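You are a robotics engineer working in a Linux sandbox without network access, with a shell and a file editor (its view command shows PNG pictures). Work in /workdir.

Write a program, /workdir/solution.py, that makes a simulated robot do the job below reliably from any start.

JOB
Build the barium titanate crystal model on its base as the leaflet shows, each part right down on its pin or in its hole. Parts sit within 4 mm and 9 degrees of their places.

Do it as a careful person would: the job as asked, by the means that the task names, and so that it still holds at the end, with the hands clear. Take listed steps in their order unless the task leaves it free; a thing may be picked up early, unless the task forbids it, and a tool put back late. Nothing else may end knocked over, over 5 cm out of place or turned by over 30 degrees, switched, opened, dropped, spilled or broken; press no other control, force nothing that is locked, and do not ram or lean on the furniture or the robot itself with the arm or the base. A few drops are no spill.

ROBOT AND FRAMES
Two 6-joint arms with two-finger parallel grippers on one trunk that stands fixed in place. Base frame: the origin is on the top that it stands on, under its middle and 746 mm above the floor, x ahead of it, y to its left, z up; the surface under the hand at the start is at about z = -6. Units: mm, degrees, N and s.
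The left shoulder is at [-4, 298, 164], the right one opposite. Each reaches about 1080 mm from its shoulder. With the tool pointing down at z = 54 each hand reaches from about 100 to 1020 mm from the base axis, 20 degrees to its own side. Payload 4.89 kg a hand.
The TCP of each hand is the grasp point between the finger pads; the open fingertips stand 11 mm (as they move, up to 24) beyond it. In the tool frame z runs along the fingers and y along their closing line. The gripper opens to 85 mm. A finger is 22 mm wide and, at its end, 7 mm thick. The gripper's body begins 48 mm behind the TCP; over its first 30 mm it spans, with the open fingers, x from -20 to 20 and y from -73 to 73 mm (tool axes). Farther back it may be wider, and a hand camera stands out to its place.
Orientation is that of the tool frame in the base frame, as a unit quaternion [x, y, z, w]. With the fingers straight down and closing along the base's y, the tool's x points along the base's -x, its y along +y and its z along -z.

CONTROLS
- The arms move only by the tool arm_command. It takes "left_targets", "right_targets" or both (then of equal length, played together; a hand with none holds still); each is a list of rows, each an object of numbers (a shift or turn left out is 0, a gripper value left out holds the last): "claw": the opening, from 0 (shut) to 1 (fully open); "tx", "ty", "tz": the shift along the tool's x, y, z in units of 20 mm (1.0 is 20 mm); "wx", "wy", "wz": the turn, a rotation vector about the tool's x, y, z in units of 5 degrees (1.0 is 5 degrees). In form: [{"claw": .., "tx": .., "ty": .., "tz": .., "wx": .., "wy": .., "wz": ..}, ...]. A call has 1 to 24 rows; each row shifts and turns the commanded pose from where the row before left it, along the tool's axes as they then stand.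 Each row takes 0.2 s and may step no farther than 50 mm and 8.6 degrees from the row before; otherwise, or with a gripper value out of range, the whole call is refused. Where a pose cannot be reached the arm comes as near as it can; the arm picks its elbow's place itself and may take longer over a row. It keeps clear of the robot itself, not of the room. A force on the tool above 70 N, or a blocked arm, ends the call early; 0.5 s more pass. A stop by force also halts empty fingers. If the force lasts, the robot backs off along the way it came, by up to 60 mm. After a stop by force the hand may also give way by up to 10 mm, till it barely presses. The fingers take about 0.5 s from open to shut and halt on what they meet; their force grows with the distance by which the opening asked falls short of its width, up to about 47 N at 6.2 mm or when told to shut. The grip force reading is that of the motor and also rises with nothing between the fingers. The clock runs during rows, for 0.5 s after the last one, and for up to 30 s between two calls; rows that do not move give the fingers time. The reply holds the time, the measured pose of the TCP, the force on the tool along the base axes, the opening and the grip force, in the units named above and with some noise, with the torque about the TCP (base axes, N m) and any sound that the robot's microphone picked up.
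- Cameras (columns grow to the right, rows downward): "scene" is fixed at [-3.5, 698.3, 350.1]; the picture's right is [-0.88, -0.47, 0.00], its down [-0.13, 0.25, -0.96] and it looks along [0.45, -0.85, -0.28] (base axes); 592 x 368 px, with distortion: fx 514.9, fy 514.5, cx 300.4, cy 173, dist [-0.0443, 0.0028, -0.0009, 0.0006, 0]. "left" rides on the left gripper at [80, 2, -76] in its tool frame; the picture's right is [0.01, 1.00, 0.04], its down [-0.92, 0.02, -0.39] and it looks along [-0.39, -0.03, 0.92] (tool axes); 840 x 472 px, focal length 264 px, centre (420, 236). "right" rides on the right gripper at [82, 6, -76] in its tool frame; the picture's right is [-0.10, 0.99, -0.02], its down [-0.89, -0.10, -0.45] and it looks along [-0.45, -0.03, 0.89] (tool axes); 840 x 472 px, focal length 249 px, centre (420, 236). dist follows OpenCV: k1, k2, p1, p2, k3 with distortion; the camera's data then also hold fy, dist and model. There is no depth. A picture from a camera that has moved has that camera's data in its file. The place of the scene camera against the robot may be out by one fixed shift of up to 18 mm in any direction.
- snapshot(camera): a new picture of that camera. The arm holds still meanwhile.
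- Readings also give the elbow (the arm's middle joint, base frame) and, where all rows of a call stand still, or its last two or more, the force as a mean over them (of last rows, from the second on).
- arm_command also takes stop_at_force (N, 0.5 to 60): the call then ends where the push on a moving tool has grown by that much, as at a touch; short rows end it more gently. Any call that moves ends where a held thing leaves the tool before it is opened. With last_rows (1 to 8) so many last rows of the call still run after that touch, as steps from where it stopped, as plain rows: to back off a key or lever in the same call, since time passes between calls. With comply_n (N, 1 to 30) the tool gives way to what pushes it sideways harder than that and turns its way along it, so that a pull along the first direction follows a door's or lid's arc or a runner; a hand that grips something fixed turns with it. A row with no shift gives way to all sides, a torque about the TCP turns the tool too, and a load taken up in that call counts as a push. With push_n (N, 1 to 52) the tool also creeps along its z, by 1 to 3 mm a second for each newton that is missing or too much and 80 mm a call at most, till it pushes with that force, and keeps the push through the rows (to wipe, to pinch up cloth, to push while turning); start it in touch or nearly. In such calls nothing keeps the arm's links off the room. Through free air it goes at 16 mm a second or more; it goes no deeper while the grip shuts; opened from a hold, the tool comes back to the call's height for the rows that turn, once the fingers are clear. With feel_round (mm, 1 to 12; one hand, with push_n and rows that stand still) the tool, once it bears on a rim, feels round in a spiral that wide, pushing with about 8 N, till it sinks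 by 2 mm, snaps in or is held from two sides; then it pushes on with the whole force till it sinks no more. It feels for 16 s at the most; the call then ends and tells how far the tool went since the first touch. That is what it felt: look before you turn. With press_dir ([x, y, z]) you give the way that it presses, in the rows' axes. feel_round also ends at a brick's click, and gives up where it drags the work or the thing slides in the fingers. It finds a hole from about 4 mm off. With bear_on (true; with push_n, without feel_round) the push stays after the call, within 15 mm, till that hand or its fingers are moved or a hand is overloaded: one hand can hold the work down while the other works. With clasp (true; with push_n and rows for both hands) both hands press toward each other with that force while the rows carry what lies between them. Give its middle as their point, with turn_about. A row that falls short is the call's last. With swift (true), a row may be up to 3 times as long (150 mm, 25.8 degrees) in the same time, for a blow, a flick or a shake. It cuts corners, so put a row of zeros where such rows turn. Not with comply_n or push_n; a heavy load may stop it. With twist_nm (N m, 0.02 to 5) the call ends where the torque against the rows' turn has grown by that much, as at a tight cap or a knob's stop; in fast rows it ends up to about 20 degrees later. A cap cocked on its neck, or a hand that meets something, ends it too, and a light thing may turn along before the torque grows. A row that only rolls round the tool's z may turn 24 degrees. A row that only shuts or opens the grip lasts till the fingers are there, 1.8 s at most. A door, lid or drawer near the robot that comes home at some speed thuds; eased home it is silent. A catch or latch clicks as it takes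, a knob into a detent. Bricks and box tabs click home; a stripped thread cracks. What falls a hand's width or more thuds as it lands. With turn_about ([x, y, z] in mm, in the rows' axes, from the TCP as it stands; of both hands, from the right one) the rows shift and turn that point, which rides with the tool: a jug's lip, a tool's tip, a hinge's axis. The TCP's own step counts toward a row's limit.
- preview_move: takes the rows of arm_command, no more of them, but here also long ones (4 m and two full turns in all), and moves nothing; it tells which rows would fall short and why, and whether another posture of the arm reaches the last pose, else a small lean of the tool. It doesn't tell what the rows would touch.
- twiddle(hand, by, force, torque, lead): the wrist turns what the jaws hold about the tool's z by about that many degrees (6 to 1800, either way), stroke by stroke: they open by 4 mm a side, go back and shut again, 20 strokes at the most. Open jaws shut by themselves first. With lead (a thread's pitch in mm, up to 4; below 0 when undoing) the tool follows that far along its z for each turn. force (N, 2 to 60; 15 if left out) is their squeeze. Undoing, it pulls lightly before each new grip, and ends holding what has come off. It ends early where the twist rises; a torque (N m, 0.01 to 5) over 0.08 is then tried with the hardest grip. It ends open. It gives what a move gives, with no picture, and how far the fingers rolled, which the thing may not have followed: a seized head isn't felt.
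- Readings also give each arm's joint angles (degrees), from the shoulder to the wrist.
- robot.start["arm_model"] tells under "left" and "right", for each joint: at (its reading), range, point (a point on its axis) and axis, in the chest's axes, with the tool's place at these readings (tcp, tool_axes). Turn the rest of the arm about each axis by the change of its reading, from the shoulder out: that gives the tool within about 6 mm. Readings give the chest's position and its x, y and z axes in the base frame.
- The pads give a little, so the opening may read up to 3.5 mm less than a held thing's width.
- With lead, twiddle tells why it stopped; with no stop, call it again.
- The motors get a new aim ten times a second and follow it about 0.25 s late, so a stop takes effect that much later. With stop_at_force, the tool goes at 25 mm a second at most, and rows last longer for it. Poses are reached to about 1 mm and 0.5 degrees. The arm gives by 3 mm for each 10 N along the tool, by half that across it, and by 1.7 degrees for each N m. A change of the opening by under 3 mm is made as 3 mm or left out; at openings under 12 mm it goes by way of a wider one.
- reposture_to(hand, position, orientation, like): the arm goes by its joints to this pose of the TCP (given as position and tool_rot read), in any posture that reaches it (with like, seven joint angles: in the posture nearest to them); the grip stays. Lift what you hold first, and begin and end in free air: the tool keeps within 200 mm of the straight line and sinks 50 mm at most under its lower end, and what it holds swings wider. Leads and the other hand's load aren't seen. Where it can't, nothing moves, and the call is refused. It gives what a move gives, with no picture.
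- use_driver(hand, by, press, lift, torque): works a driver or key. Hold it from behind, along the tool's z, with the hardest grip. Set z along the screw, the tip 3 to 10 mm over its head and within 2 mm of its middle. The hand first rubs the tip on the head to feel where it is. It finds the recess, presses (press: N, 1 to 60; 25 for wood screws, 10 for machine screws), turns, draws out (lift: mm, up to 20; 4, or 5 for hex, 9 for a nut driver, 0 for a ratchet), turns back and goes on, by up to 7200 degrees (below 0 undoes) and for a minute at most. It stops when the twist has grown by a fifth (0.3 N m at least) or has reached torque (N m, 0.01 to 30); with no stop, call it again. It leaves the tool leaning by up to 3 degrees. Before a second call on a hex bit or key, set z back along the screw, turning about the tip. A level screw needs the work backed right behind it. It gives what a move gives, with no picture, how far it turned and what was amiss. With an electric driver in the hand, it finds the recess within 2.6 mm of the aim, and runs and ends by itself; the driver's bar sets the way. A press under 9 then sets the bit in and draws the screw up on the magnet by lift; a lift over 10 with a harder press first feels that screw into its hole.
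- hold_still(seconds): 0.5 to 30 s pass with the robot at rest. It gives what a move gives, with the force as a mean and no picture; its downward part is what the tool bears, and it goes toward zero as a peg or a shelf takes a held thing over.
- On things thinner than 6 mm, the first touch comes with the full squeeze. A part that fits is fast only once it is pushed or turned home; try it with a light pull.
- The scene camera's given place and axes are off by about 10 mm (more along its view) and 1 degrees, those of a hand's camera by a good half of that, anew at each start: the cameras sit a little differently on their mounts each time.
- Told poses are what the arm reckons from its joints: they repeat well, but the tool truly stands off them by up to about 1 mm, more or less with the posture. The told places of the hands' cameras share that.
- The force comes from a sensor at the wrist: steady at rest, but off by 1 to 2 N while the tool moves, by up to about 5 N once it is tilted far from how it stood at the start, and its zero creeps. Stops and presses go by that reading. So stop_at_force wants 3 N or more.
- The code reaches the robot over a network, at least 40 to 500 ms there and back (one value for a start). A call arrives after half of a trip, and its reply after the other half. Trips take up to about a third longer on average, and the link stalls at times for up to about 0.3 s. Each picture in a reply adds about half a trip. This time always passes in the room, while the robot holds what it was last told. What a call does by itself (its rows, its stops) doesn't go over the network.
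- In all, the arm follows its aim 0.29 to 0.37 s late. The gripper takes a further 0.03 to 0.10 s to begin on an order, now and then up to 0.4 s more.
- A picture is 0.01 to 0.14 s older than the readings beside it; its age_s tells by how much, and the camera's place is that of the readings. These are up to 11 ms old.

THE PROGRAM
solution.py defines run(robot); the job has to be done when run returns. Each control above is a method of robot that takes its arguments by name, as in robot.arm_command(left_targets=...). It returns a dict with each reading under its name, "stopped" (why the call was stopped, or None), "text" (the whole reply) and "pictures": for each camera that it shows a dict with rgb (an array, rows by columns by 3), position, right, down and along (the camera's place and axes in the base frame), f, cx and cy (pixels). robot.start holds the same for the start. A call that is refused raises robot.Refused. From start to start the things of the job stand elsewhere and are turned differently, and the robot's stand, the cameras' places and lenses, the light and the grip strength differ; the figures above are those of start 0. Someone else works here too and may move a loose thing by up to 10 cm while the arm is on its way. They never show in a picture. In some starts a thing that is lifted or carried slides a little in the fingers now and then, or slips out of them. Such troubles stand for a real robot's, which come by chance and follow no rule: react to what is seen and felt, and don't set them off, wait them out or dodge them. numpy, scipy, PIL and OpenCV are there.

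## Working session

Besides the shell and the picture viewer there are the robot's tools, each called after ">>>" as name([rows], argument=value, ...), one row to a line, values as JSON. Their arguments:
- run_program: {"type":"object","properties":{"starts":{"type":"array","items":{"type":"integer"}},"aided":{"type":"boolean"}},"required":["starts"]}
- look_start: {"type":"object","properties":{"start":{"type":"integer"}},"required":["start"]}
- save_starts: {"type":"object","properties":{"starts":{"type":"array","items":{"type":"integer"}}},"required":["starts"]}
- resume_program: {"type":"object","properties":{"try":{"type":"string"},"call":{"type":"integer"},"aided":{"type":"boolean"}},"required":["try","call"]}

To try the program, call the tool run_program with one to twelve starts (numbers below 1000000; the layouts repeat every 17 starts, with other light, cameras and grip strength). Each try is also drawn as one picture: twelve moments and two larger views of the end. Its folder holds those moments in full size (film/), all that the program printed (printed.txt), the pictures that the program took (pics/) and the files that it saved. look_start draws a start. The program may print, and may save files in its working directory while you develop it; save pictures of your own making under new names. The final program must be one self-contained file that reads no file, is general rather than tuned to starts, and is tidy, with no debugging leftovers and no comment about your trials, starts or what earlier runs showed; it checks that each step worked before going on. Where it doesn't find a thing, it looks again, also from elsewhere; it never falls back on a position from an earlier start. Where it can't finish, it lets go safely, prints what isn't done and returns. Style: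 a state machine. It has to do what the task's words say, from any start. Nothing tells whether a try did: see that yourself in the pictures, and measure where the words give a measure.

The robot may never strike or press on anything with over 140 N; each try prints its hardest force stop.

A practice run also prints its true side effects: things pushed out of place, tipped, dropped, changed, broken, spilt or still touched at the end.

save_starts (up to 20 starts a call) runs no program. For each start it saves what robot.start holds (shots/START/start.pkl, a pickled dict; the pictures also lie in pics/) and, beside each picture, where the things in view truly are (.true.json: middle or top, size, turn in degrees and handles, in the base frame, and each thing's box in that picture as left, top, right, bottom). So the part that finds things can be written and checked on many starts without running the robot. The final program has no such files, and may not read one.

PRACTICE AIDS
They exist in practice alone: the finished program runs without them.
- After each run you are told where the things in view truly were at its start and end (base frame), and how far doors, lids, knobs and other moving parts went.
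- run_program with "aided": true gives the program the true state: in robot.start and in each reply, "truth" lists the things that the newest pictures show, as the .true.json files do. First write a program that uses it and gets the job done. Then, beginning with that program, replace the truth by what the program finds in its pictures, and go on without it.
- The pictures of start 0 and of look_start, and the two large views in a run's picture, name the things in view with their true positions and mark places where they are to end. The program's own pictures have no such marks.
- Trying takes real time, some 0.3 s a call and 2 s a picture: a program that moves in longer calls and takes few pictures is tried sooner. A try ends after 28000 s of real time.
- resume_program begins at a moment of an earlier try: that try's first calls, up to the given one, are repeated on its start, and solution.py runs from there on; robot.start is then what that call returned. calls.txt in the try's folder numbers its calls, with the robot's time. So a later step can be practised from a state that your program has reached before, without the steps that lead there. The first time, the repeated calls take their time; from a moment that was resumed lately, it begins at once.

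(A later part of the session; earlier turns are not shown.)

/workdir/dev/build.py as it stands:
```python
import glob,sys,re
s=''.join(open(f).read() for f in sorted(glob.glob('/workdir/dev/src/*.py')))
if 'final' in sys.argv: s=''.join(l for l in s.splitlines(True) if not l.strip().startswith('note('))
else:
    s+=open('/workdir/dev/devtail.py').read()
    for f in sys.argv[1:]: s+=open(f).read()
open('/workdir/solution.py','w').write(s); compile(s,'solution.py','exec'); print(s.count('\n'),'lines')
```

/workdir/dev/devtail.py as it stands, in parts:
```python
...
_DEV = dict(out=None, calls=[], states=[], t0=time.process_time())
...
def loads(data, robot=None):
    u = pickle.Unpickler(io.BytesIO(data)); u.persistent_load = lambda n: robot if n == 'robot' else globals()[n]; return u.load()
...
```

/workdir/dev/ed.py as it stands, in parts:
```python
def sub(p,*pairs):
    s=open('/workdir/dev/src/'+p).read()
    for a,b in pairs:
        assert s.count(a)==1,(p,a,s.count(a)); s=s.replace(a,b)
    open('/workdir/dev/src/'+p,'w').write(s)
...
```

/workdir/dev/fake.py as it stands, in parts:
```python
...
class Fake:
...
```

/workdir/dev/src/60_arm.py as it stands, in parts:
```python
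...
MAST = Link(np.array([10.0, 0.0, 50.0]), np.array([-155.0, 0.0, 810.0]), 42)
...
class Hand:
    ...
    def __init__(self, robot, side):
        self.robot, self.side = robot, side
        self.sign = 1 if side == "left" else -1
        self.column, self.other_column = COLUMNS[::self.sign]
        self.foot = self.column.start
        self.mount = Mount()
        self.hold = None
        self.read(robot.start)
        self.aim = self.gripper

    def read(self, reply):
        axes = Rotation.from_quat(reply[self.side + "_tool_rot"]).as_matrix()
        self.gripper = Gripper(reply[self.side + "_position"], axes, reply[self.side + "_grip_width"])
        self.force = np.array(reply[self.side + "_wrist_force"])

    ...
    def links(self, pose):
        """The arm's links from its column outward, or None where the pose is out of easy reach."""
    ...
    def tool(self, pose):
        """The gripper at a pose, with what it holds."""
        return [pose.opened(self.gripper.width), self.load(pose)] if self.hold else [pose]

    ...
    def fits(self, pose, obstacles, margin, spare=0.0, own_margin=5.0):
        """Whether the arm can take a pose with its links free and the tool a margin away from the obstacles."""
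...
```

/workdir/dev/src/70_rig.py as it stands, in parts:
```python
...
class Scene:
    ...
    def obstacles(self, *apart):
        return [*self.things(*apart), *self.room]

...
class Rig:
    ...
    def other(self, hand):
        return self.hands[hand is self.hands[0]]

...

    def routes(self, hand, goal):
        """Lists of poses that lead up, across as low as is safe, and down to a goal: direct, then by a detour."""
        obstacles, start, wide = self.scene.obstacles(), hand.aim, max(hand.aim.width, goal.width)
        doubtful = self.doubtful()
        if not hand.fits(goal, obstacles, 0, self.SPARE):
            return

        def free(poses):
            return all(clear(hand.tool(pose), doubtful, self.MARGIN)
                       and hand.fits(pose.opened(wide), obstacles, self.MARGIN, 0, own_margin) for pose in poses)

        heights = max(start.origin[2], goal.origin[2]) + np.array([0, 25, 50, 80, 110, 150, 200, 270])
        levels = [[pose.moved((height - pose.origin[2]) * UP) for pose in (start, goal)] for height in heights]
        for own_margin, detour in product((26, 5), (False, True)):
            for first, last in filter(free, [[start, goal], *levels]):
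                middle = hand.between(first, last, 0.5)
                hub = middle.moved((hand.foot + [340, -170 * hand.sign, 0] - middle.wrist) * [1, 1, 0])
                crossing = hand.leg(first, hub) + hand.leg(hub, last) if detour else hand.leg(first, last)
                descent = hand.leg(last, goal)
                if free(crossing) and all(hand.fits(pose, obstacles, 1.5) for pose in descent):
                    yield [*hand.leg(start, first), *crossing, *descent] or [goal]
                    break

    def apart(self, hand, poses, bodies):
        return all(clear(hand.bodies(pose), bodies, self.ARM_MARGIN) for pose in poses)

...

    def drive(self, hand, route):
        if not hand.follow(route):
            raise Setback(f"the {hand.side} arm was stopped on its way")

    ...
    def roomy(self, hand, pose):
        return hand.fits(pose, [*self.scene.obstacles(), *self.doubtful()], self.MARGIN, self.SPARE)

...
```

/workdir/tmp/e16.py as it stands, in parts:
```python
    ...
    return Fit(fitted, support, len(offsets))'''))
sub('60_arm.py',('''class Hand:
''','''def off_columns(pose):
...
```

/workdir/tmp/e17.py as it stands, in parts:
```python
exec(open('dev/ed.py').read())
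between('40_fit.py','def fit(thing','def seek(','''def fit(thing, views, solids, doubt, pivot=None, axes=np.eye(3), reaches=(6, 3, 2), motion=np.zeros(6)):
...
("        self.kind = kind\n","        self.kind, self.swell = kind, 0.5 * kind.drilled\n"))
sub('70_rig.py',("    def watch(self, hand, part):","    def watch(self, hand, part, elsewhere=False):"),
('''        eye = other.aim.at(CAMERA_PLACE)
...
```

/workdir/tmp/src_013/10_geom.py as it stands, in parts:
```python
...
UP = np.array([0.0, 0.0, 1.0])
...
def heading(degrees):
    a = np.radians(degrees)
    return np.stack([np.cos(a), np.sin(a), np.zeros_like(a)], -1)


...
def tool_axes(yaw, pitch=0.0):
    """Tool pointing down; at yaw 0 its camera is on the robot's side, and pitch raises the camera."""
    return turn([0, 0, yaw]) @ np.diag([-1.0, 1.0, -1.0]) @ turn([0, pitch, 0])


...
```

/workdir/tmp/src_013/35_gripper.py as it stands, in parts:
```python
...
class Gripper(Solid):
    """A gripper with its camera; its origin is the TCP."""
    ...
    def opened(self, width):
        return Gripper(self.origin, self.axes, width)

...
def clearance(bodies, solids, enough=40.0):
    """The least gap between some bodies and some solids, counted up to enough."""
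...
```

```bash
cd /workdir && cat > dev/t22.py <<'E'
import sys; sys.argv=['x']
exec(open('dev/fake.py').read())
_DEV['out']=open('/dev/null','w')
r=Fake(); b=r.b=loads(open('tmp/dbg.pkl','rb').read(),r); rig=b.rig; sc=b.scene; hand=b.hand; other=rig.other(hand)
places = [other.foot + reach * heading(other.sign * angle) + height * UP for reach in (340, 430) for angle in (-40, -10, 25) for height in (220, 330)]
for pl in places:
    rest=Gripper(pl,tool_axes(0),other.aim.width)
    leg=other.leg(other.aim,rest)
    print(pl.round(), other.fits(rest,sc.obstacles(),0,3), len(list(rig.routes(other,rest))), [None if other.links(p) is None else (round(clearance(other.tool(p),sc.obstacles())),round(clearance(other.links(p),[MAST,other.other_column])),round(clearance(other.links(p),sc.obstacles()))) for p in leg[:12:2]])
E
python dev/t22.py; grep -n right tmp/fake3.txt | tail -n 4 | cut -c1-120
```

```text
[ 320. -201.  220.] True 0 [(18, 40, 40), (18, 40, 9), (40, 40, -25), (40, 40, -15), (40, 40, 4), (40, 40, 14)]
[ 320. -201.  330.] True 0 [(17, 40, 40), (28, 40, -15), (40, 40, -43), (40, 40, -25), (40, 40, 0), (40, 40, 11)]
[ 395. -361.  220.] False 0 [(16, 40, 40), (10, 40, 22), (40, 40, 9), (40, 40, 40), (40, 40, 25), (40, 40, 1)]
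[ 395. -361.  330.] False 0 [(15, 40, 40), (13, 40, 7), (40, 40, -7), (40, 40, 34), (40, 40, 34), (40, 40, 10)]
[ 368. -564.  220.] False 0 [(18, 40, 40), (1, 40, 40), (29, 40, 21), (40, 40, 28), (40, 40, 38), (40, 40, 1)]
[ 368. -564.  330.] False 0 [(18, 40, 40), (5, 40, 39), (32, 40, 5), (40, 40, 14), (40, 40, 40), (40, 40, 10)]
[ 389. -144.  220.] True 0 [(17, 40, 40), (3, 40, 21), (27, 40, 1), (40, 40, 11), (40, 40, 28), (40, 40, 37)]
[ 389. -144.  330.] True 0 [(15, 40, 40), (17, 40, -1), (40, 40, -19), (40, 40, -3), (40, 40, 19), (40, 40, 30)]
[ 483. -345.  220.] False 0 [(13, 40, 40), (18, 40, 25), (40, 40, 22), (40, 40, 40), (40, 40, 29), (40, 40, 4)]
[ 483. -345.  330.] False 0 [(13, 40, 40), (18, 40, 10), (40, 40, 7), (40, 40, 40), (40, 40, 39), (40, 40, 13)]
[ 450. -602.  220.] False 0 [(17, 40, 40), (-1, 40, 40), (36, 40, 28), (40, 40, 40), (40, 40, 26), (40, 40, -6)]
[ 450. -602.  330.] False 0 [(17, 40, 40), (2, 40, 40), (40, 40, 14), (40, 40, 36), (40, 40, 26), (40, 40, -6)]
462:[0] right 8 t 448.60 [476.44 -60.71 107.82] err [0.   0.   0.63] [-0.  0. -0.] F [0 0 0] w 20.00 None 
488:[0] right 8 t 467.80 [ 540.34 -196.01  220.  ] err [0.   0.   0.44] [ 0. -0.  0.] F [0 0 0] w 20.00 None 
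492:[0] right 7 t 476.60 [ 463.73 -183.55  148.99] err [0.   0.   0.31] [-0.  0. -0.] F [0 0 0] w 20.00 None 
520:[0] right 15 t 503.20 [252.96 -35.82 114.6 ] err [ 0.   -0.    0.21] [-0.  0.  0.] F [0 0 0] w 20.00 None 
```

```bash
cd /workdir && cat dev/ed.py && cat > tmp/e18.py <<'E'
exec(open('dev/ed.py').read())
sub('70_rig.py',
('''    def routes(self, hand, goal):
        """Lists of poses that lead up, across as low as is safe, and down to a goal: direct, then by a detour."""
        obstacles, start, wide = self.scene.obstacles(), hand.aim, max(hand.aim.width, goal.width)
        doubtful = self.doubtful()
        if not hand.fits(goal, obstacles, 0, self.SPARE):
            return
''','''    def ways(self, hand, start, goal):
        """Lists of poses that lead up, across as low as is safe, and down to a goal: direct, then by a detour."""
        obstacles, doubtful, wide = self.scene.obstacles(), self.doubtful(), max(start.width, goal.width)
'''),
('''    def apart(self, hand, poses, bodies):''','''    def routes(self, hand, goal):
        """The ways of a hand to a goal. Out of a corner they first lead back to where it has been before."""
        if not hand.fits(goal, self.scene.obstacles(), 0, self.SPARE):
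            return
        cornered = True
        for way in self.ways(hand, hand.aim, goal):
            cornered = False
            yield way
        for stop in [stop.opened(hand.aim.width) for stop in hand.stops if cornered and self.roomy(hand, stop)]:
            for back in islice(self.ways(hand, hand.aim, stop), 1):
                yield from (back + way for way in islice(self.ways(hand, stop, goal), 1))

    def apart(self, hand, poses, bodies):'''),
('''    def drive(self, hand, route):
''','''    def drive(self, hand, route):
        hand.stops = [hand.aim, *hand.stops[:2]]
'''))
sub('60_arm.py',('''        self.hold = None
        self.read(robot.start)''','''        self.hold, self.stops = None, []
        self.read(robot.start)'''))
E
python tmp/e18.py; python dev/build.py
(timeout 560 python dev/fake.py 3 5 10 11 13 0 1 > tmp/f1.txt 2>&1 &  timeout 560 python dev/fake.py 2 4 8 12 14 15 > tmp/f2.txt 2>&1; wait); tail -n 20 tmp/f1.txt tmp/f2.txt
```

```text
def sub(p,*pairs):
    s=open('/workdir/dev/src/'+p).read()
    for a,b in pairs:
        assert s.count(a)==1,(p,a,s.count(a)); s=s.replace(a,b)
    open('/workdir/dev/src/'+p,'w').write(s)
def between(p,a,b,new):
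    s=open('/workdir/dev/src/'+p).read(); i=s.index(a); j=s.index(b,i) if b else len(s)
    open('/workdir/dev/src/'+p,'w').write(s[:i]+new+s[j:])
2075 lines
==> tmp/f1.txt <==
v4 v4 The model is built.
3 sim 562 calls 222 cpu 78
v4 v4 The model is built.
5 sim 553 calls 219 cpu 77
v4 v4 The model is built.
10 sim 550 calls 221 cpu 76
v4 v4 The model is built.
11 sim 544 calls 217 cpu 71
v4 v4 The model is built.
13 sim 536 calls 216 cpu 75
v4 v4 The model is built.
0 sim 548 calls 223 cpu 71
v4 v4 The model is built.
1 sim 519 calls 214 cpu 67

==> tmp/f2.txt <==
v4 v4 The model is built.
2 sim 552 calls 224 cpu 72
v4 v4 The model is built.
4 sim 550 calls 220 cpu 71
v4 v4 The model is built.
8 sim 549 calls 221 cpu 74
v4 v4 The model is built.
12 sim 560 calls 224 cpu 77
v4 v4 The model is built.
14 sim 526 calls 210 cpu 80
v4 v4 The model is built.
15 sim 548 calls 221 cpu 71
```

```bash
cd /workdir && python dev/build.py && rm -rf tmp/src_016 && cp -r dev/src tmp/src_016
```

```text
2075 lines
```

>>> run_program(starts=[139,141,142,145,146,147,149,151])

```text
start 139: the program ran to its end; ended at 809 s after 516 calls; force stops 0; side effects: none; picture: runs/016_start139/film.png
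truly, at the start (base frame, mm): crystal model base middle [372.0, 20.0, 11.0], turned -97.0 degrees; green ball middle [282.0, 410.0, 19.0], turned 150.0 degrees; green ball middle [332.0, 392.0, 19.0], turned -32.0 degrees; corner rod middle [256.0, -283.0, 56.0], turned 37.0 degrees; green ball middle [255.0, 355.0, 19.0], turned -84.0 degrees; green ball middle [342.0, 338.0, 19.0], turned -145.0 degrees; corner rod middle [278.0, -301.0, 56.0], turned -83.0 degrees; green ball middle [276.0, 259.0, 19.0], turned -78.0 degrees; green ball middle [324.0, 289.0, 19.0], turned 170.0 degrees; corner rod middle [344.0, -328.0, 56.0], turned 19.0 degrees; green ball middle [261.0, 214.0, 19.0], turned 176.0 degrees; green ball middle [330.0, 187.0, 19.0], turned -127.0 degrees; corner rod middle [409.0, -284.0, 56.0], turned -134.0 degrees; stalked red ball middle [247.0, -363.0, 48.0], turned -91.0 degrees; stalked red ball middle [283.0, -366.0, 46.0], turned -45.0 degrees; stalked red ball middle [360.0, -364.0, 48.0], turned -91.0 degrees
truly, at the end (base frame, mm): crystal model base middle [372.0, 20.0, 11.0], turned -97.0 degrees; green ball middle [309.0, -30.0, 143.0], turned 149.0 degrees; green ball middle [309.0, -30.0, 30.0], turned -47.0 degrees; corner rod middle [309.0, -30.0, 84.0], turned 39.0 degrees; green ball middle [322.0, 83.0, 143.0], turned -83.0 degrees; green ball middle [322.0, 82.0, 30.0], turned -71.0 degrees; corner rod middle [322.0, 83.0, 84.0], turned -52.0 degrees; green ball middle [434.0, 69.0, 143.0], turned -168.0 degrees; green ball middle [422.0, -43.0, 143.0], turned -160.0 degrees; corner rod middle [434.0, 70.0, 84.0], turned 19.0 degrees; green ball middle [434.0, 69.0, 30.0], turned 146.0 degrees; green ball middle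 [421.0, -43.0, 30.0], turned -68.0 degrees; corner rod middle [422.0, -43.0, 84.0], turned -134.0 degrees; stalked red ball middle [378.0, 76.0, 58.0], turned 164.0 degrees; stalked red ball middle [428.0, 13.0, 58.0], turned -14.0 degrees; stalked red ball middle [316.0, 26.0, 58.0], turned -31.0 degrees
The model is built.

start 141: the program ran to its end; ended at 882 s after 508 calls; force stops 0; side effects: none; picture: runs/016_start141/film.png
truly, at the start (base frame, mm): crystal model base middle [302.0, -35.0, 17.0], turned -81.0 degrees; green ball middle [431.0, -370.0, 25.0], turned -178.0 degrees; green ball middle [381.0, -387.0, 25.0], turned -130.0 degrees; corner rod middle [397.0, 276.0, 65.0], turned -140.0 degrees; green ball middle [417.0, -321.0, 25.0], turned -128.0 degrees; green ball middle [361.0, -319.0, 25.0], turned 174.0 degrees; corner rod middle [325.0, 284.0, 67.0], turned 100.0 degrees; green ball middle [384.0, -263.0, 25.0], turned -43.0 degrees; green ball middle [335.0, -264.0, 25.0], turned 0.0 degrees; corner rod middle [266.0, 274.0, 67.0], turned 100.0 degrees; green ball middle [396.0, -207.0, 25.0], turned 16.0 degrees; green ball middle [323.0, -195.0, 25.0], turned -161.0 degrees; corner rod middle [207.0, 264.0, 67.0], turned 100.0 degrees; stalked red ball middle [350.0, 368.0, 53.0], turned 180.0 degrees; stalked red ball middle [314.0, 348.0, 55.0], turned 100.0 degrees; stalked red ball middle [255.0, 338.0, 55.0], turned 100.0 degrees
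truly, at the end (base frame, mm): crystal model base middle [303.0, -35.0, 17.0], turned -82.0 degrees; green ball middle [235.0, 15.0, 157.0], turned 122.0 degrees; green ball middle [353.0, 33.0, 36.0], turned -130.0 degrees; corner rod middle [371.0, -86.0, 94.0], turned -139.0 degrees; green ball middle [252.0, -104.0, 36.0], turned -99.0 degrees; green ball middle [353.0, 33.0, 157.0], turned 159.0 degrees; corner rod middle [234.0, 15.0, 94.0], turned 101.0 degrees; green ball middle [371.0, -86.0, 157.0], turned -73.0 degrees; green ball middle [235.0, 15.0, 36.0], turned 15.0 degrees; corner rod middle [353.0, 33.0, 94.0], turned 100.0 degrees; green ball middle [253.0, -104.0, 157.0], turned -43.0 degrees; green ball middle [371.0, -86.0, 36.0], turned -161.0 degrees; corner rod middle [252.0, -104.0, 94.0], turned 36.0 degrees; stalked red ball middle [362.0, -27.0, 66.0], turned 180.0 degrees; stalked red ball middle [294.0, 24.0, 66.0], turned 114.0 degrees; stalked red ball middle [312.0, -95.0, 66.0], turned 145.0 degrees
The model is built.

start 142: the program ran to its end; ended at 917 s after 506 calls; force stops 0; side effects: none; picture: runs/016_start142/film.png
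truly, at the start (base frame, mm): crystal model base middle [380.0, -115.0, 10.0], turned -72.0 degrees; green ball middle [424.0, -496.0, 18.0], turned 59.0 degrees; green ball middle [353.0, -508.0, 18.0], turned -152.0 degrees; corner rod middle [441.0, 224.0, 56.0], turned 91.0 degrees; green ball middle [421.0, -403.0, 18.0], turned 13.0 degrees; green ball middle [380.0, -421.0, 18.0], turned -31.0 degrees; corner rod middle [376.0, 236.0, 55.0], turned -21.0 degrees; green ball middle [414.0, -346.0, 18.0], turned -157.0 degrees; green ball middle [368.0, -359.0, 18.0], turned -169.0 degrees; corner rod middle [318.0, 237.0, 55.0], turned 72.0 degrees; green ball middle [443.0, -283.0, 18.0], turned -28.0 degrees; green ball middle [395.0, -285.0, 18.0], turned 158.0 degrees; corner rod middle [258.0, 240.0, 55.0], turned 3.0 degrees; stalked red ball middle [411.0, 287.0, 44.0], turned -106.0 degrees; stalked red ball middle [371.0, 291.0, 44.0], turned -74.0 degrees; stalked red ball middle [315.0, 277.0, 44.0], turned 98.0 degrees
truly, at the end (base frame, mm): crystal model base middle [381.0, -117.0, 10.0], turned -73.0 degrees; green ball middle [451.0, -154.0, 28.0], turned 59.0 degrees; green ball middle [344.0, -186.0, 28.0], turned 148.0 degrees; corner rod middle [451.0, -154.0, 82.0], turned 91.0 degrees; green ball middle [311.0, -79.0, 140.0], turned 73.0 degrees; green ball middle [311.0, -79.0, 28.0], turned -46.0 degrees; corner rod middle [311.0, -79.0, 82.0], turned -20.0 degrees; green ball middle [451.0, -153.0, 140.0], turned -127.0 degrees; green ball middle [418.0, -46.0, 140.0], turned -169.0 degrees; corner rod middle [344.0, -186.0, 82.0], turned 72.0 degrees; green ball middle [344.0, -186.0, 140.0], turned -88.0 degrees; green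 ball middle [418.0, -46.0, 28.0], turned 157.0 degrees; corner rod middle [418.0, -46.0, 82.0], turned 4.0 degrees; stalked red ball middle [434.0, -100.0, 56.0], turned -106.0 degrees; stalked red ball middle [397.0, -170.0, 56.0], turned -45.0 degrees; stalked red ball middle [327.0, -133.0, 56.0], turned 143.0 degrees
The model is built.

start 145: the program ran to its end; ended at 871 s after 572 calls; force stops 0; side effects: none; picture: runs/016_start145/film.png
truly, at the start (base frame, mm): crystal model base middle [345.0, -159.0, 14.0], turned -106.0 degrees; green ball middle [259.0, 235.0, 21.0], turned 24.0 degrees; green ball middle [325.0, 236.0, 21.0], turned -167.0 degrees; corner rod middle [247.0, -493.0, 58.0], turned 115.0 degrees; green ball middle [255.0, 170.0, 21.0], turned 19.0 degrees; green ball middle [323.0, 159.0, 21.0], turned 126.0 degrees; corner rod middle [268.0, -470.0, 58.0], turned -13.0 degrees; green ball middle [276.0, 95.0, 21.0], turned -7.0 degrees; green ball middle [338.0, 113.0, 21.0], turned -41.0 degrees; corner rod middle [318.0, -500.0, 58.0], turned 29.0 degrees; green ball middle [278.0, 29.0, 21.0], turned 15.0 degrees; green ball middle [341.0, 53.0, 21.0], turned -125.0 degrees; corner rod middle [359.0, -461.0, 58.0], turned -39.0 degrees; stalked red ball middle [234.0, -559.0, 49.0], turned -77.0 degrees; stalked red ball middle [288.0, -547.0, 49.0], turned -77.0 degrees; stalked red ball middle [327.0, -529.0, 48.0], turned 164.0 degrees
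truly, at the end (base frame, mm): crystal model base middle [345.0, -159.0, 14.0], turned -106.0 degrees; green ball middle [416.0, -121.0, 144.0], turned 38.0 degrees; green ball middle [276.0, -197.0, 32.0], turned -142.0 degrees; corner rod middle [276.0, -196.0, 85.0], turned 115.0 degrees; green ball middle [415.0, -121.0, 32.0], turned 18.0 degrees; green ball middle [308.0, -89.0, 144.0], turned 110.0 degrees; corner rod middle [308.0, -89.0, 85.0], turned -44.0 degrees; green ball middle [384.0, -228.0, 32.0], turned -7.0 degrees; green ball middle [383.0, -229.0, 144.0], turned 3.0 degrees; corner rod middle [384.0, -228.0, 85.0], turned 28.0 degrees; green ball middle [308.0, -89.0, 32.0], turned 5.0 degrees; green ball middle [277.0, -196.0, 144.0], turned -76.0 degrees; corner rod middle [416.0, -120.0, 85.0], turned -39.0 degrees; stalked red ball middle [330.0, -212.0, 60.0], turned -92.0 degrees; stalked red ball middle [399.0, -175.0, 60.0], turned -77.0 degrees; stalked red ball middle [291.0, -143.0, 60.0], turned -136.0 degrees
align: the stalked red ball is not over its seat
carry: the left arm was stopped on its way
The model is built.

start 146: the program ran to its end; ended at 826 s after 502 calls; force stops 0; side effects: none; picture: runs/016_start146/film.png
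truly, at the start (base frame, mm): crystal model base middle [381.0, -28.0, 14.0], turned -91.0 degrees; green ball middle [232.0, -214.0, 22.0], turned 16.0 degrees; green ball middle [301.0, -218.0, 22.0], turned -62.0 degrees; corner rod middle [298.0, 201.0, 62.0], turned -97.0 degrees; green ball middle [229.0, -261.0, 22.0], turned 172.0 degrees; green ball middle [286.0, -264.0, 22.0], turned -23.0 degrees; corner rod middle [355.0, 193.0, 62.0], turned -97.0 degrees; green ball middle [246.0, -340.0, 22.0], turned 26.0 degrees; green ball middle [302.0, -327.0, 22.0], turned 31.0 degrees; corner rod middle [412.0, 186.0, 62.0], turned -97.0 degrees; green ball middle [221.0, -415.0, 22.0], turned -161.0 degrees; green ball middle [309.0, -419.0, 22.0], turned -99.0 degrees; corner rod middle [448.0, 182.0, 60.0], turned -33.0 degrees; stalked red ball middle [290.0, 139.0, 51.0], turned -97.0 degrees; stalked red ball middle [347.0, 132.0, 51.0], turned -97.0 degrees; stalked red ball middle [382.0, 140.0, 49.0], turned -26.0 degrees
truly, at the end (base frame, mm): crystal model base middle [382.0, -27.0, 14.0], turned -91.0 degrees; green ball middle [439.0, -86.0, 147.0], turned 75.0 degrees; green ball middle [439.0, -85.0, 33.0], turned -92.0 degrees; corner rod middle [326.0, 32.0, 87.0], turned -98.0 degrees; green ball middle [324.0, -83.0, 147.0], turned 112.0 degrees; green ball middle [326.0, 32.0, 33.0], turned 6.0 degrees; corner rod middle [439.0, -85.0, 87.0], turned -98.0 degrees; green ball middle [440.0, 30.0, 147.0], turned 27.0 degrees; green ball middle [324.0, -83.0, 33.0], turned -13.0 degrees; corner rod middle [324.0, -83.0, 87.0], turned -98.0 degrees; green ball middle [326.0, 32.0, 147.0], turned 35.0 degrees; green ball middle [440.0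, 29.0, 33.0], turned -86.0 degrees; corner rod middle [440.0, 29.0, 87.0], turned -34.0 degrees; stalked red ball middle [325.0, -26.0, 61.0], turned -128.0 degrees; stalked red ball middle [381.0, -84.0, 61.0], turned -127.0 degrees; stalked red ball middle [383.0, 30.0, 61.0], turned -26.0 degrees
The model is built.

start 147: the program ran to its end; ended at 800 s after 497 calls; force stops 0; side effects: none; picture: runs/016_start147/film.png
truly, at the start (base frame, mm): crystal model base middle [339.0, -64.0, 9.0], turned -85.0 degrees; green ball middle [494.0, -454.0, 17.0], turned 127.0 degrees; green ball middle [406.0, -456.0, 17.0], turned 130.0 degrees; corner rod middle [441.0, 286.0, 56.0], turned 27.0 degrees; green ball middle [493.0, -386.0, 17.0], turned -115.0 degrees; green ball middle [399.0, -390.0, 17.0], turned -147.0 degrees; corner rod middle [361.0, 292.0, 56.0], turned 134.0 degrees; green ball middle [477.0, -329.0, 17.0], turned 173.0 degrees; green ball middle [398.0, -319.0, 17.0], turned 174.0 degrees; corner rod middle [282.0, 272.0, 56.0], turned -18.0 degrees; green ball middle [473.0, -254.0, 17.0], turned -51.0 degrees; green ball middle [424.0, -228.0, 17.0], turned -141.0 degrees; corner rod middle [251.0, 234.0, 56.0], turned -86.0 degrees; stalked red ball middle [421.0, 328.0, 45.0], turned -67.0 degrees; stalked red ball middle [369.0, 325.0, 45.0], turned -134.0 degrees; stalked red ball middle [284.0, 352.0, 45.0], turned 71.0 degrees
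truly, at the end (base frame, mm): crystal model base middle [338.0, -64.0, 9.0], turned -85.0 degrees; green ball middle [285.0, -127.0, 145.0], turned 127.0 degrees; green ball middle [392.0, -1.0, 28.0], turned 130.0 degrees; corner rod middle [392.0, -1.0, 84.0], turned 27.0 degrees; green ball middle [285.0, -127.0, 28.0], turned -101.0 degrees; green ball middle [275.0, -11.0, 28.0], turned -162.0 degrees; corner rod middle [402.0, -118.0, 84.0], turned 134.0 degrees; green ball middle [402.0, -118.0, 145.0], turned 158.0 degrees; green ball middle [392.0, -1.0, 145.0], turned 175.0 degrees; corner rod middle [275.0, -11.0, 84.0], turned -17.0 degrees; green ball middle [402.0, -118.0, 28.0], turned -50.0 degrees; green ball middle [276.0, -11.0, 145.0], turned 159.0 degrees; corner rod middle [285.0, -127.0, 84.0], turned -86.0 degrees; stalked red ball middle [334.0, -6.0, 57.0], turned -36.0 degrees; stalked red ball middle [343.0, -123.0, 57.0], turned 166.0 degrees; stalked red ball middle [396.0, -60.0, 57.0], turned 71.0 degrees
The model is built.

start 149: the program ran to its end; ended at 862 s after 523 calls; force stops 0; side effects: none; picture: runs/016_start149/film.png
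truly, at the start (base frame, mm): crystal model base middle [396.0, 6.0, 12.0], turned -87.0 degrees; green ball middle [251.0, 399.0, 20.0], turned -2.0 degrees; green ball middle [329.0, 397.0, 20.0], turned -62.0 degrees; corner rod middle [276.0, -305.0, 60.0], turned -85.0 degrees; green ball middle [282.0, 314.0, 20.0], turned 85.0 degrees; green ball middle [329.0, 318.0, 20.0], turned -59.0 degrees; corner rod middle [352.0, -285.0, 58.0], turned -151.0 degrees; green ball middle [249.0, 263.0, 20.0], turned 102.0 degrees; green ball middle [323.0, 234.0, 20.0], turned 79.0 degrees; corner rod middle [392.0, -295.0, 60.0], turned -85.0 degrees; green ball middle [237.0, 197.0, 20.0], turned -97.0 degrees; green ball middle [311.0, 165.0, 20.0], turned 47.0 degrees; corner rod middle [465.0, -274.0, 58.0], turned 79.0 degrees; stalked red ball middle [282.0, -368.0, 49.0], turned -85.0 degrees; stalked red ball middle [328.0, -388.0, 47.0], turned -82.0 degrees; stalked red ball middle [373.0, -369.0, 47.0], turned 9.0 degrees
truly, at the end (base frame, mm): crystal model base middle [396.0, 5.0, 12.0], turned -87.0 degrees; green ball middle [342.0, -55.0, 147.0], turned -2.0 degrees; green ball middle [451.0, 67.0, 147.0], turned -33.0 degrees; corner rod middle [341.0, -55.0, 86.0], turned -85.0 degrees; green ball middle [451.0, 66.0, 31.0], turned 85.0 degrees; green ball middle [457.0, -50.0, 31.0], turned -60.0 degrees; corner rod middle [451.0, 66.0, 86.0], turned -151.0 degrees; green ball middle [341.0, -55.0, 31.0], turned 102.0 degrees; green ball middle [336.0, 60.0, 147.0], turned 123.0 degrees; corner rod middle [335.0, 61.0, 86.0], turned -85.0 degrees; green ball middle [335.0, 60.0, 31.0], turned -98.0 degrees; green ball middle [457.0, -50.0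, 147.0], turned 92.0 degrees; corner rod middle [457.0, -50.0, 86.0], turned 79.0 degrees; stalked red ball middle [454.0, 8.0, 60.0], turned -55.0 degrees; stalked red ball middle [338.0, 3.0, 60.0], turned -52.0 degrees; stalked red ball middle [399.0, -52.0, 60.0], turned -36.0 degrees
approach: a drilled red ball is no longer where it was
The model is built.

start 151: the program ran to its end; ended at 2720 s after 1992 calls; force stops 0; side effects: none; picture: runs/016_start151/film.png
truly, at the start (base frame, mm): crystal model base middle [295.0, -84.0, 8.0], turned -95.0 degrees; green ball middle [333.0, -436.0, 16.0], turned 83.0 degrees; green ball middle [245.0, -434.0, 16.0], turned 166.0 degrees; corner rod middle [411.0, 233.0, 55.0], turned 149.0 degrees; green ball middle [314.0, -387.0, 16.0], turned 137.0 degrees; green ball middle [269.0, -377.0, 16.0], turned 80.0 degrees; corner rod middle [356.0, 232.0, 55.0], turned -64.0 degrees; green ball middle [342.0, -337.0, 16.0], turned -112.0 degrees; green ball middle [263.0, -294.0, 16.0], turned -147.0 degrees; corner rod middle [319.0, 235.0, 57.0], turned 88.0 degrees; green ball middle [357.0, -251.0, 16.0], turned -149.0 degrees; green ball middle [287.0, -241.0, 16.0], turned -98.0 degrees; corner rod middle [241.0, 221.0, 55.0], turned 1.0 degrees; stalked red ball middle [451.0, 281.0, 44.0], turned 8.0 degrees; stalked red ball middle [385.0, 283.0, 44.0], turned 73.0 degrees; stalked red ball middle [322.0, 299.0, 46.0], turned 88.0 degrees
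truly, at the end (base frame, mm): crystal model base middle [295.0, -83.0, 8.0], turned -94.0 degrees; green ball middle [232.0, -137.0, 27.0], turned 7.0 degrees; green ball middle [245.0, -434.0, 16.0], turned 166.0 degrees; corner rod middle [358.0, -29.0, 83.0], turned 149.0 degrees; green ball middle [314.0, -387.0, 16.0], turned 137.0 degrees; green ball middle [269.0, -377.0, 16.0], turned 80.0 degrees; corner rod middle [232.0, -138.0, 83.0], turned -64.0 degrees; green ball middle [241.0, -20.0, 27.0], turned -163.0 degrees; green ball middle [263.0, -294.0, 16.0], turned -147.0 degrees; corner rod middle [349.0, -146.0, 83.0], turned 92.0 degrees; green ball middle [358.0, -29.0, 27.0], turned -148.0 degrees; green ball middle [349.0, -146.0, 27.0], turned -110.0 degrees; corner rod middle [243.0, -15.0, 84.0], turned -6.0 degrees; stalked red ball middle [354.0, -88.0, 57.0], turned 8.0 degrees; stalked red ball middle [291.0, -142.0, 57.0], turned 73.0 degrees; stalked red ball middle [237.0, -79.0, 57.0], turned 57.0 degrees
carry: the left arm was stopped on its way
approach: no square frame is within reach
approach: no square frame is within reach
approach: no square frame is within reach
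approach: no square frame is within reach
approach: no square frame is within reach
approach: no square frame is within reach
approach: no square frame is within reach
approach: no square frame is within reach
approach: no square frame is within reach
approach: no square frame is within reach
approach: no square frame is within reach
approach: no square frame is within reach
approach: no square frame is within reach
approach: no square frame is within reach
Not fitted: square frame, green ball, green ball, green ball, green ball
```

```bash
cd /workdir; n=$(grep -n '!!' runs/016_start151/out.txt | head -1 | cut -d: -f1); sed -n "$((n-16)),$((n+30))p" runs/016_start151/out.txt | cut -c1-330
```

```text
[372] shown corner rod 0.75 220
[372] offset [ 0.31  0.37 -0.41] 0.03
[372] == APPROACH 15 #93 cpu 94
[374] left 17 t 549.40 [402.86 124.89 165.17] err [ 0.14  0.81 -1.07] [-0.07  0.09  0.1 ] F [-0.1 -0.3  0.9] w 20.50 None 
[375] sighted square frame [ 0.14  0.23 -0.17] 0.76 230 75.19 [ 0.  0. -1.] 20.91
[375] neighbours sq0.76
[376] left 4 t 551.20 [403.01 125.21  85.08] err [-0.01  0.09 -0.48] [0.26 0.06 0.1 ] F [-0.2 -0.2  0.5] w 20.50 None 
[377] sighted square frame [ 0.49  0.43 -0.16] 0.89 214 75.20 [-0.   -0.01 -1.  ] 20.91
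[377] neighbours sq0.75
[377] == GRASP 15 #94 cpu 95
[378] left 12 t 555.30 [403.57 125.81  29.72] err [-0.07  0.29 -0.42] [-0.12  0.01  0.02] F [-0.3 -0.4  0.9] w 20.50 None 
[379] left 2 t 556.80 [403.55 125.9   29.59] err [-0.05  0.2  -0.29] [-0.09  0.01  0.02] F [-0.3 -0.8  0.9] w 5.50 None 
[380] left 5 t 558.50 [403.53 125.96  57.5 ] err [ 0.07  0.34 -0.3 ] [-0.06  0.    0.01] F [-0.2 -0.2 -0.9] w 5.50 None 
[380] == CARRY 15 #95 cpu 95
[382] right 16 t 562.70 [ 540.34 -196.01  220.  ] err [ 0.16  0.31 -0.2 ] [-0.11 -0.   -0.  ] F [0.1 0.4 0.1] w 20.50 None 
[384] left 22 t 567.60 [ 301.82 -143.04  177.04] err [-0.52 -0.46  2.56] [ 0.15  0.23 -0.1 ] F [-0.3 -0.2  0.7] w 0.00 stopped in row 22 (left hand): the held thing left the tool; the commanded pose is now the measured one 
[384] !! the left arm was stopped on its way 
[384] == RECOVER 15 #96 cpu 95
[386] left 7 t 571.80 [ 301.3 -143.5  234.6] err [0.1 0.2 0. ] [ 0.   -0.    0.11] F [-0.4 -0.7  0.3] w 0.00 None 
[386] == SURVEY 15 #97 cpu 95
[388] right 10 t 574.70 [ 483.47 -345.33  220.  ] err [-0.17  0.03 -0.1 ] [-0.11 -0.   -0.  ] F [0.2 0.2 0. ] w 20.50 None 
[390] left 6 t 576.70 [ 461.92 -135.02  223.65] err [-0.52 -0.18  0.25] [-0.25 -0.06 -0.05] F [ 1.5 -0.3 -0.4] w 84.70 None 
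[393] right 8 t 579.70 [ 483.47 -345.33  460.  ] err [-0.47  0.63  0.2 ] [-0.11 -0.   -0.  ] F [-0.2  0.1 -0.4] w 20.50 None 
[395] left 24 t 585.30 [ 282.24 -111.02  168.44] err [-0.84 -0.08 -0.04] [-0.07 -0.05 -0.25] F [ 0.3 -1.7  2.8] w 84.70 None 
[396] left 4 t 586.80 [ 268.42 -244.74  161.23] err [-0.42  0.24 -0.43] [ 0.07 -0.28  0.07] F [ 0.  -1.7  3.3] w 84.70 None 
[399] left 13 t 590.40 [186.4  -63.43 231.36] err [ 0.4  -0.27 -0.16] [0.23 0.09 0.  ] F [-0.9 -0.7  0. ] w 84.70 None 
[402] left 19 t 595.20 [320.52  77.3  161.23] err [ 0.18 -0.1   0.27] [-0.04  0.1   0.05] F [ 0.2  0.4 -1.4] w 84.70 None 
[403] follow base [-0.33 -0.21  0.67] 0.90 557
[403] frame 0.23 438
[403] [294.47 -83.72  10.77] 4 [('RodTray', -2), ('BallTray', 172)] lacking ['square frame'] tilted
[403] == SURVEY 15 #98 cpu 98
[405] left 10 t 600.10 [524.25 159.58 217.83] err [-0.45 -0.08  0.67] [-0.13 -0.2   0.13] F [ 0.9  0.4 -0.7] w 84.70 None 
[408] left 18 t 604.70 [321.    28.94 150.38] err [-0.    0.06  0.02] [ 0.04 -0.05 -0.1 ] F [ 0.4 -1.8  3.2] w 84.70 None 
[411] left 13 t 608.30 [238.97 210.25 220.52] err [-0.47 -0.05  0.38] [ 0.01 -0.2   0.11] F [-0.5 -0.1  0.2] w 84.70 None 
[414] left 10 t 611.30 [373.1  247.99 255.64] err [ 0.   -0.59  0.36] [ 0.2  -0.09 -0.08] F [-0.6  0.1  0.2] w 84.70 None 
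[415] tray [347.06 189.93  -0.08] 0.89
[415] frame 0.17 862
[415] [347.05 189.96  -0.08] 4 [('RodTray', -2), ('BallTray', 172)] lacking ['square frame'] tilted
[415] == SURVEY 15 #99 cpu 101
[417] right 9 t 616.00 [ 362.64 -234.77  243.92] err [-0.04  0.07 -0.02] [0.06 0.22 0.2 ] F [ 0.2 -0.2  0.6] w 85.00 None 
[420] right 9 t 618.80 [ 220.29 -291.19  202.03] err [ 0.41  0.19 -0.13] [ 0.14  0.07 -0.22] F [-0.6  0.4  0.5] w 85.00 None 
[423] right 10 t 621.90 [ 327.59 -334.22  239.57] err [-0.19  0.12 -0.27] [-0.05 -0.14 -0.09] F [-0.5  0.4  0.3] w 85.00 None 
[426] right 8 t 624.50 [ 434.75 -393.79  212.81] err [-0.05  0.59 -0.31] [-0.14  0.05 -0.08] F [ 2.2  0.9 -0.1] w 85.00 None 
[427] tray [ 267.25 -342.8    -0.08] 0.84
[427] frame 0.08 911
[427] [ 267.31 -342.49   -0.08] 4 [('RodTray', -2), ('BallTray', 172)] lacking ['square frame'] tilted
[427] == SURVEY 15 #100 cpu 107
```

```bash
cd /workdir && n=$(grep -n '!!' runs/016_start145/out.txt | head -1 | cut -d: -f1); sed -n "$((n-18)),$((n+45))p" runs/016_start145/out.txt | cut -c1-300
```

```text
[191] right 3 t 270.10 [ 383.46 -522.08  139.96] err [-0.06 -0.72 -0.76] [0.21 0.23 0.12] F [-0.3  0.   0. ] w 44.50 None 
[192] sighted stalked red ball [ 0.5  -0.29 -0.08] 0.76 87 -0.00 [-0. -0. -1.] 44.10
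[192] neighbours st0.79 st0.96 sq0.77 co0.64 co0.68 co0.75
[192] == GRASP 6 #40 cpu 52
[193] right 11 t 274.10 [ 383.97 -522.29   84.87] err [-0.17 -0.41 -0.07] [0.33 0.1  0.12] F [-0.2 -0.4  0.4] w 44.50 None 
[194] right 2 t 275.40 [ 383.92 -522.41   84.85] err [ 0.18 -0.59  0.45] [ 0.   -0.04  0.09] F [-0.2 -0.6  2.7] w 27.60 None 
[195] right 5 t 277.10 [ 383.86 -522.4   112.99] err [-0.36 -0.3  -0.69] [ 0.   -0.03  0.06] F [-0.7 -0.7 -0.4] w 27.60 None 
[195] == CARRY 6 #41 cpu 52
[197] left 6 t 279.30 [466.    79.32 220.  ] err [ 0.5  -0.42 -0.5 ] [ 0.    0.34 -0.11] F [-0.5 -0.2  0.6] w 19.90 None 
[199] right 24 t 284.90 [ 361.85 -105.8   183.88] err [ 1.85  1.   -1.48] [-0.05 -0.12 -0.12] F [-0.5 -0.7  0.2] w 26.00 None 
[200] right 3 t 286.10 [ 361.85 -105.8   130.55] err [ 1.15  0.9  -1.25] [-0.05 -0.12 -0.12] F [-0.3 -0.3  0. ] w 26.00 None 
[200] == ALIGN 6 #42 cpu 53
[202] left 8 t 289.70 [474.69  74.62  88.47] err [ 0.81 -0.42 -0.67] [-0.08 -0.17 -0.02] F [-3.1  1.   0. ] w 19.90 None 
[204] base [ 0.2  -0.27  0.42] 0.98 159 [-0.09  0.25  0.28] 0.99 138
[204] poor 0.26
[206] left 13 t 295.00 [311.86  65.33 117.56] err [ 0.34  0.07 -0.06] [-0.26  0.19 -0.18] F [-0.1  0.  -0.5] w 19.90 None 
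[208] base [0.08 0.01 0.01] 0.97 163 [-0.48  0.21 -0.2 ] 0.98 154
[208] load [  0.69  -0.75 -34.32] [ 0.26 -0.34  0.  ] 0.66 183
[208] !! the stalked red ball is not over its seat 
[208] == RECOVER 6 #43 cpu 68
[210] right 5 t 311.40 [ 362.19 -105.53  155.17] err [ 0.91  0.63 -1.27] [-0.26  0.26 -0.08] F [-0.3 -0.7 -0.8] w 26.00 None 
[210] == CARRY 6 #44 cpu 68
[212] right 4 t 313.00 [ 362.84 -105.35   96.65] err [ 0.66  0.45 -0.25] [-0.19  0.12 -0.  ] F [-0.3 -0.6  0.1] w 26.00 None 
[212] == ALIGN 6 #45 cpu 68
[214] base [-0.23  0.11 -0.14] 0.89 151 [-0.53  0.13 -0.31] 0.98 157
[214] poor 0.63
[216] left 13 t 319.30 [474.42  73.74  88.9 ] err [0.38 0.36 0.  ] [0.21 0.   0.14] F [-3.1  1.3  0. ] w 19.90 None 
[218] base [-0.01  0.04  0.  ] 0.89 151 [-0.33  0.45 -0.36] 0.97 137
[218] load [0.61 0.31 0.1 ] [-0.25  0.39  0.  ] 0.64 181
[218] == INSERT 6 #46 cpu 82
[219] right 15 t 334.30 [ 362.91 -105.31   61.61] err [-0.11  0.21  3.39] [-0.06 -0.06 -0.  ] F [-1.1 -0.6  0.6] w 26.00 stopped in row 15 (right hand): the force on the tool changed by as much as was asked; the commanded pose now lies on the row's line, as far along as the tool got 
[219] depth0 [-0.11  0.21  0.39]
[221] left 13 t 338.90 [309.79  67.54 113.95] err [-0.69  0.06 -0.05] [0.4  0.04 0.28] F [ 0.3 -0.1  0.7] w 19.90 None 
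[223] base [ 0.39 -0.2   0.1 ] 0.88 136 [-0.27  0.05 -0.2 ] 0.97 134
[223] poor 0.66
[225] left 13 t 344.10 [184.32  51.   148.49] err [ 0.28 -0.4  -0.79] [-0.01 -0.29  0.13] F [ 1.3  0.3 -0.5] w 19.90 None 
[227] base [ 0.03 -0.02 -0.06] 0.88 136 [-0.62  0.28 -0.28] 0.95 131
[227] load [-1.27 -0.32  0.06] [ 0.05 -0.79 -0.  ] 0.68 198
[227] offset [0.09 0.16 0.27] 0.86
[227] == RELEASE 6 #47 cpu 94
[228] right 2 t 355.20 [ 362.8 -105.1   65. ] err [ 0.  -0.1 -0.1] [-0.  0. -0.] F [-0.3 -0.4  0.3] w 44.50 None 
[229] right 5 t 356.90 [ 362.8  -105.13  119.97] err [0.4  0.13 0.03] [ 0.11 -0.   -0.  ] F [-0.2 -0.3 -0.8] w 44.50 None 
[231] left 18 t 362.40 [474.8   78.97  85.07] err [-0.1   0.53 -0.97] [ 0.21 -0.03  0.25] F [-2.9  1.1  1.7] w 19.90 None 
[233] base [-0.04  0.2  -0.31] 0.98 146 [-0.26  0.76 -0.24] 0.97 140
[233] shown stalked red ball 0.71 171
[233] offset [0.11 0.17 0.6 ] 0.20
[233] == APPROACH 7 #48 cpu 96
[235] right 24 t 369.00 [ 233.61 -559.73  182.15] err [-0.91  0.43 -0.65] [ 0.36 -0.07  0.06] F [-0.3 -0.3  0.4] w 44.50 None 
[236] right 1 t 369.80 [ 233.61 -559.73  171.46] err [ 0.29  0.63 -0.46] [ 0.36 -0.07  0.06] F [-0.3 -0.4  0. ] w 44.50 None 
[237] sighted stalked red ball [-1.04 -0.31 -0.09] 0.72 82 15.00 [ 0.  0. -1.] 44.10
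[237] neighbours st0.56 st0.87 co0.75 co0.69 co0.68
[237] == GRASP 7 #49 cpu 96
[238] right 13 t 375.00 [ 233.84 -558.97   88.05] err [-0.14 -0.33 -0.35] [0.08 0.08 0.06] F [-0.7 -0.3  0.2] w 44.50 None 
[239] right 2 t 376.40 [ 233.8  -559.07   87.94] err [-0.1  -0.23  0.26] [0.06 0.06 0.04] F [-0.6 -0.4  0.9] w 27.60 None 
[240] right 5 t 378.10 [ 234.37 -558.56  116.01] err [ 0.03  0.56 -1.01] [0.04 0.04 0.03] F [-0.3 -0.8 -0.6] w 27.60 None 
[240] == CARRY 7 #50 cpu 96
[242] right 24 t 384.10 [ 330.27 -213.28  273.01] err [ 1.03  0.18 -0.91] [-0.21  0.09 -0.06] F [-0.2 -0.4  0. ] w 27.60 None 
[243] right 7 t 386.10 [ 330.27 -213.28  130.3 ] err [ 1.13 -0.52 -0.9 ] [-0.21  0.09 -0.06] F [-0.2 -0.5  0.1] w 27.60 None 
[243] == ALIGN 7 #51 cpu 97
[245] left 11 t 390.30 [429.96 -77.8   79.69] err [-0.16 -0.2   0.11] [0.1  0.05 0.33] F [-2.4  1.1  0.2] w 19.90 None 
[247] base [-0.21  0.2   0.13] 0.94 145 [-0.42  0.31 -0.05] 0.99 147
[247] load [-1.87  0.7   0.27] [-0.25 -0.99 -0.  ] 0.63 166
[247] == INSERT 7 #52 cpu 98
[248] right 15 t 394.50 [ 329.62 -213.43   95.75] err [ 1.18 -0.37  3.05] [ 0.05  0.13 -0.  ] F [-0.2 -0.4 -0.1] w 27.60 stopped in row 15 (right hand): the force on the tool changed by as much as was asked; the commanded pose now lies on the row's line, as far along as the tool got 
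```

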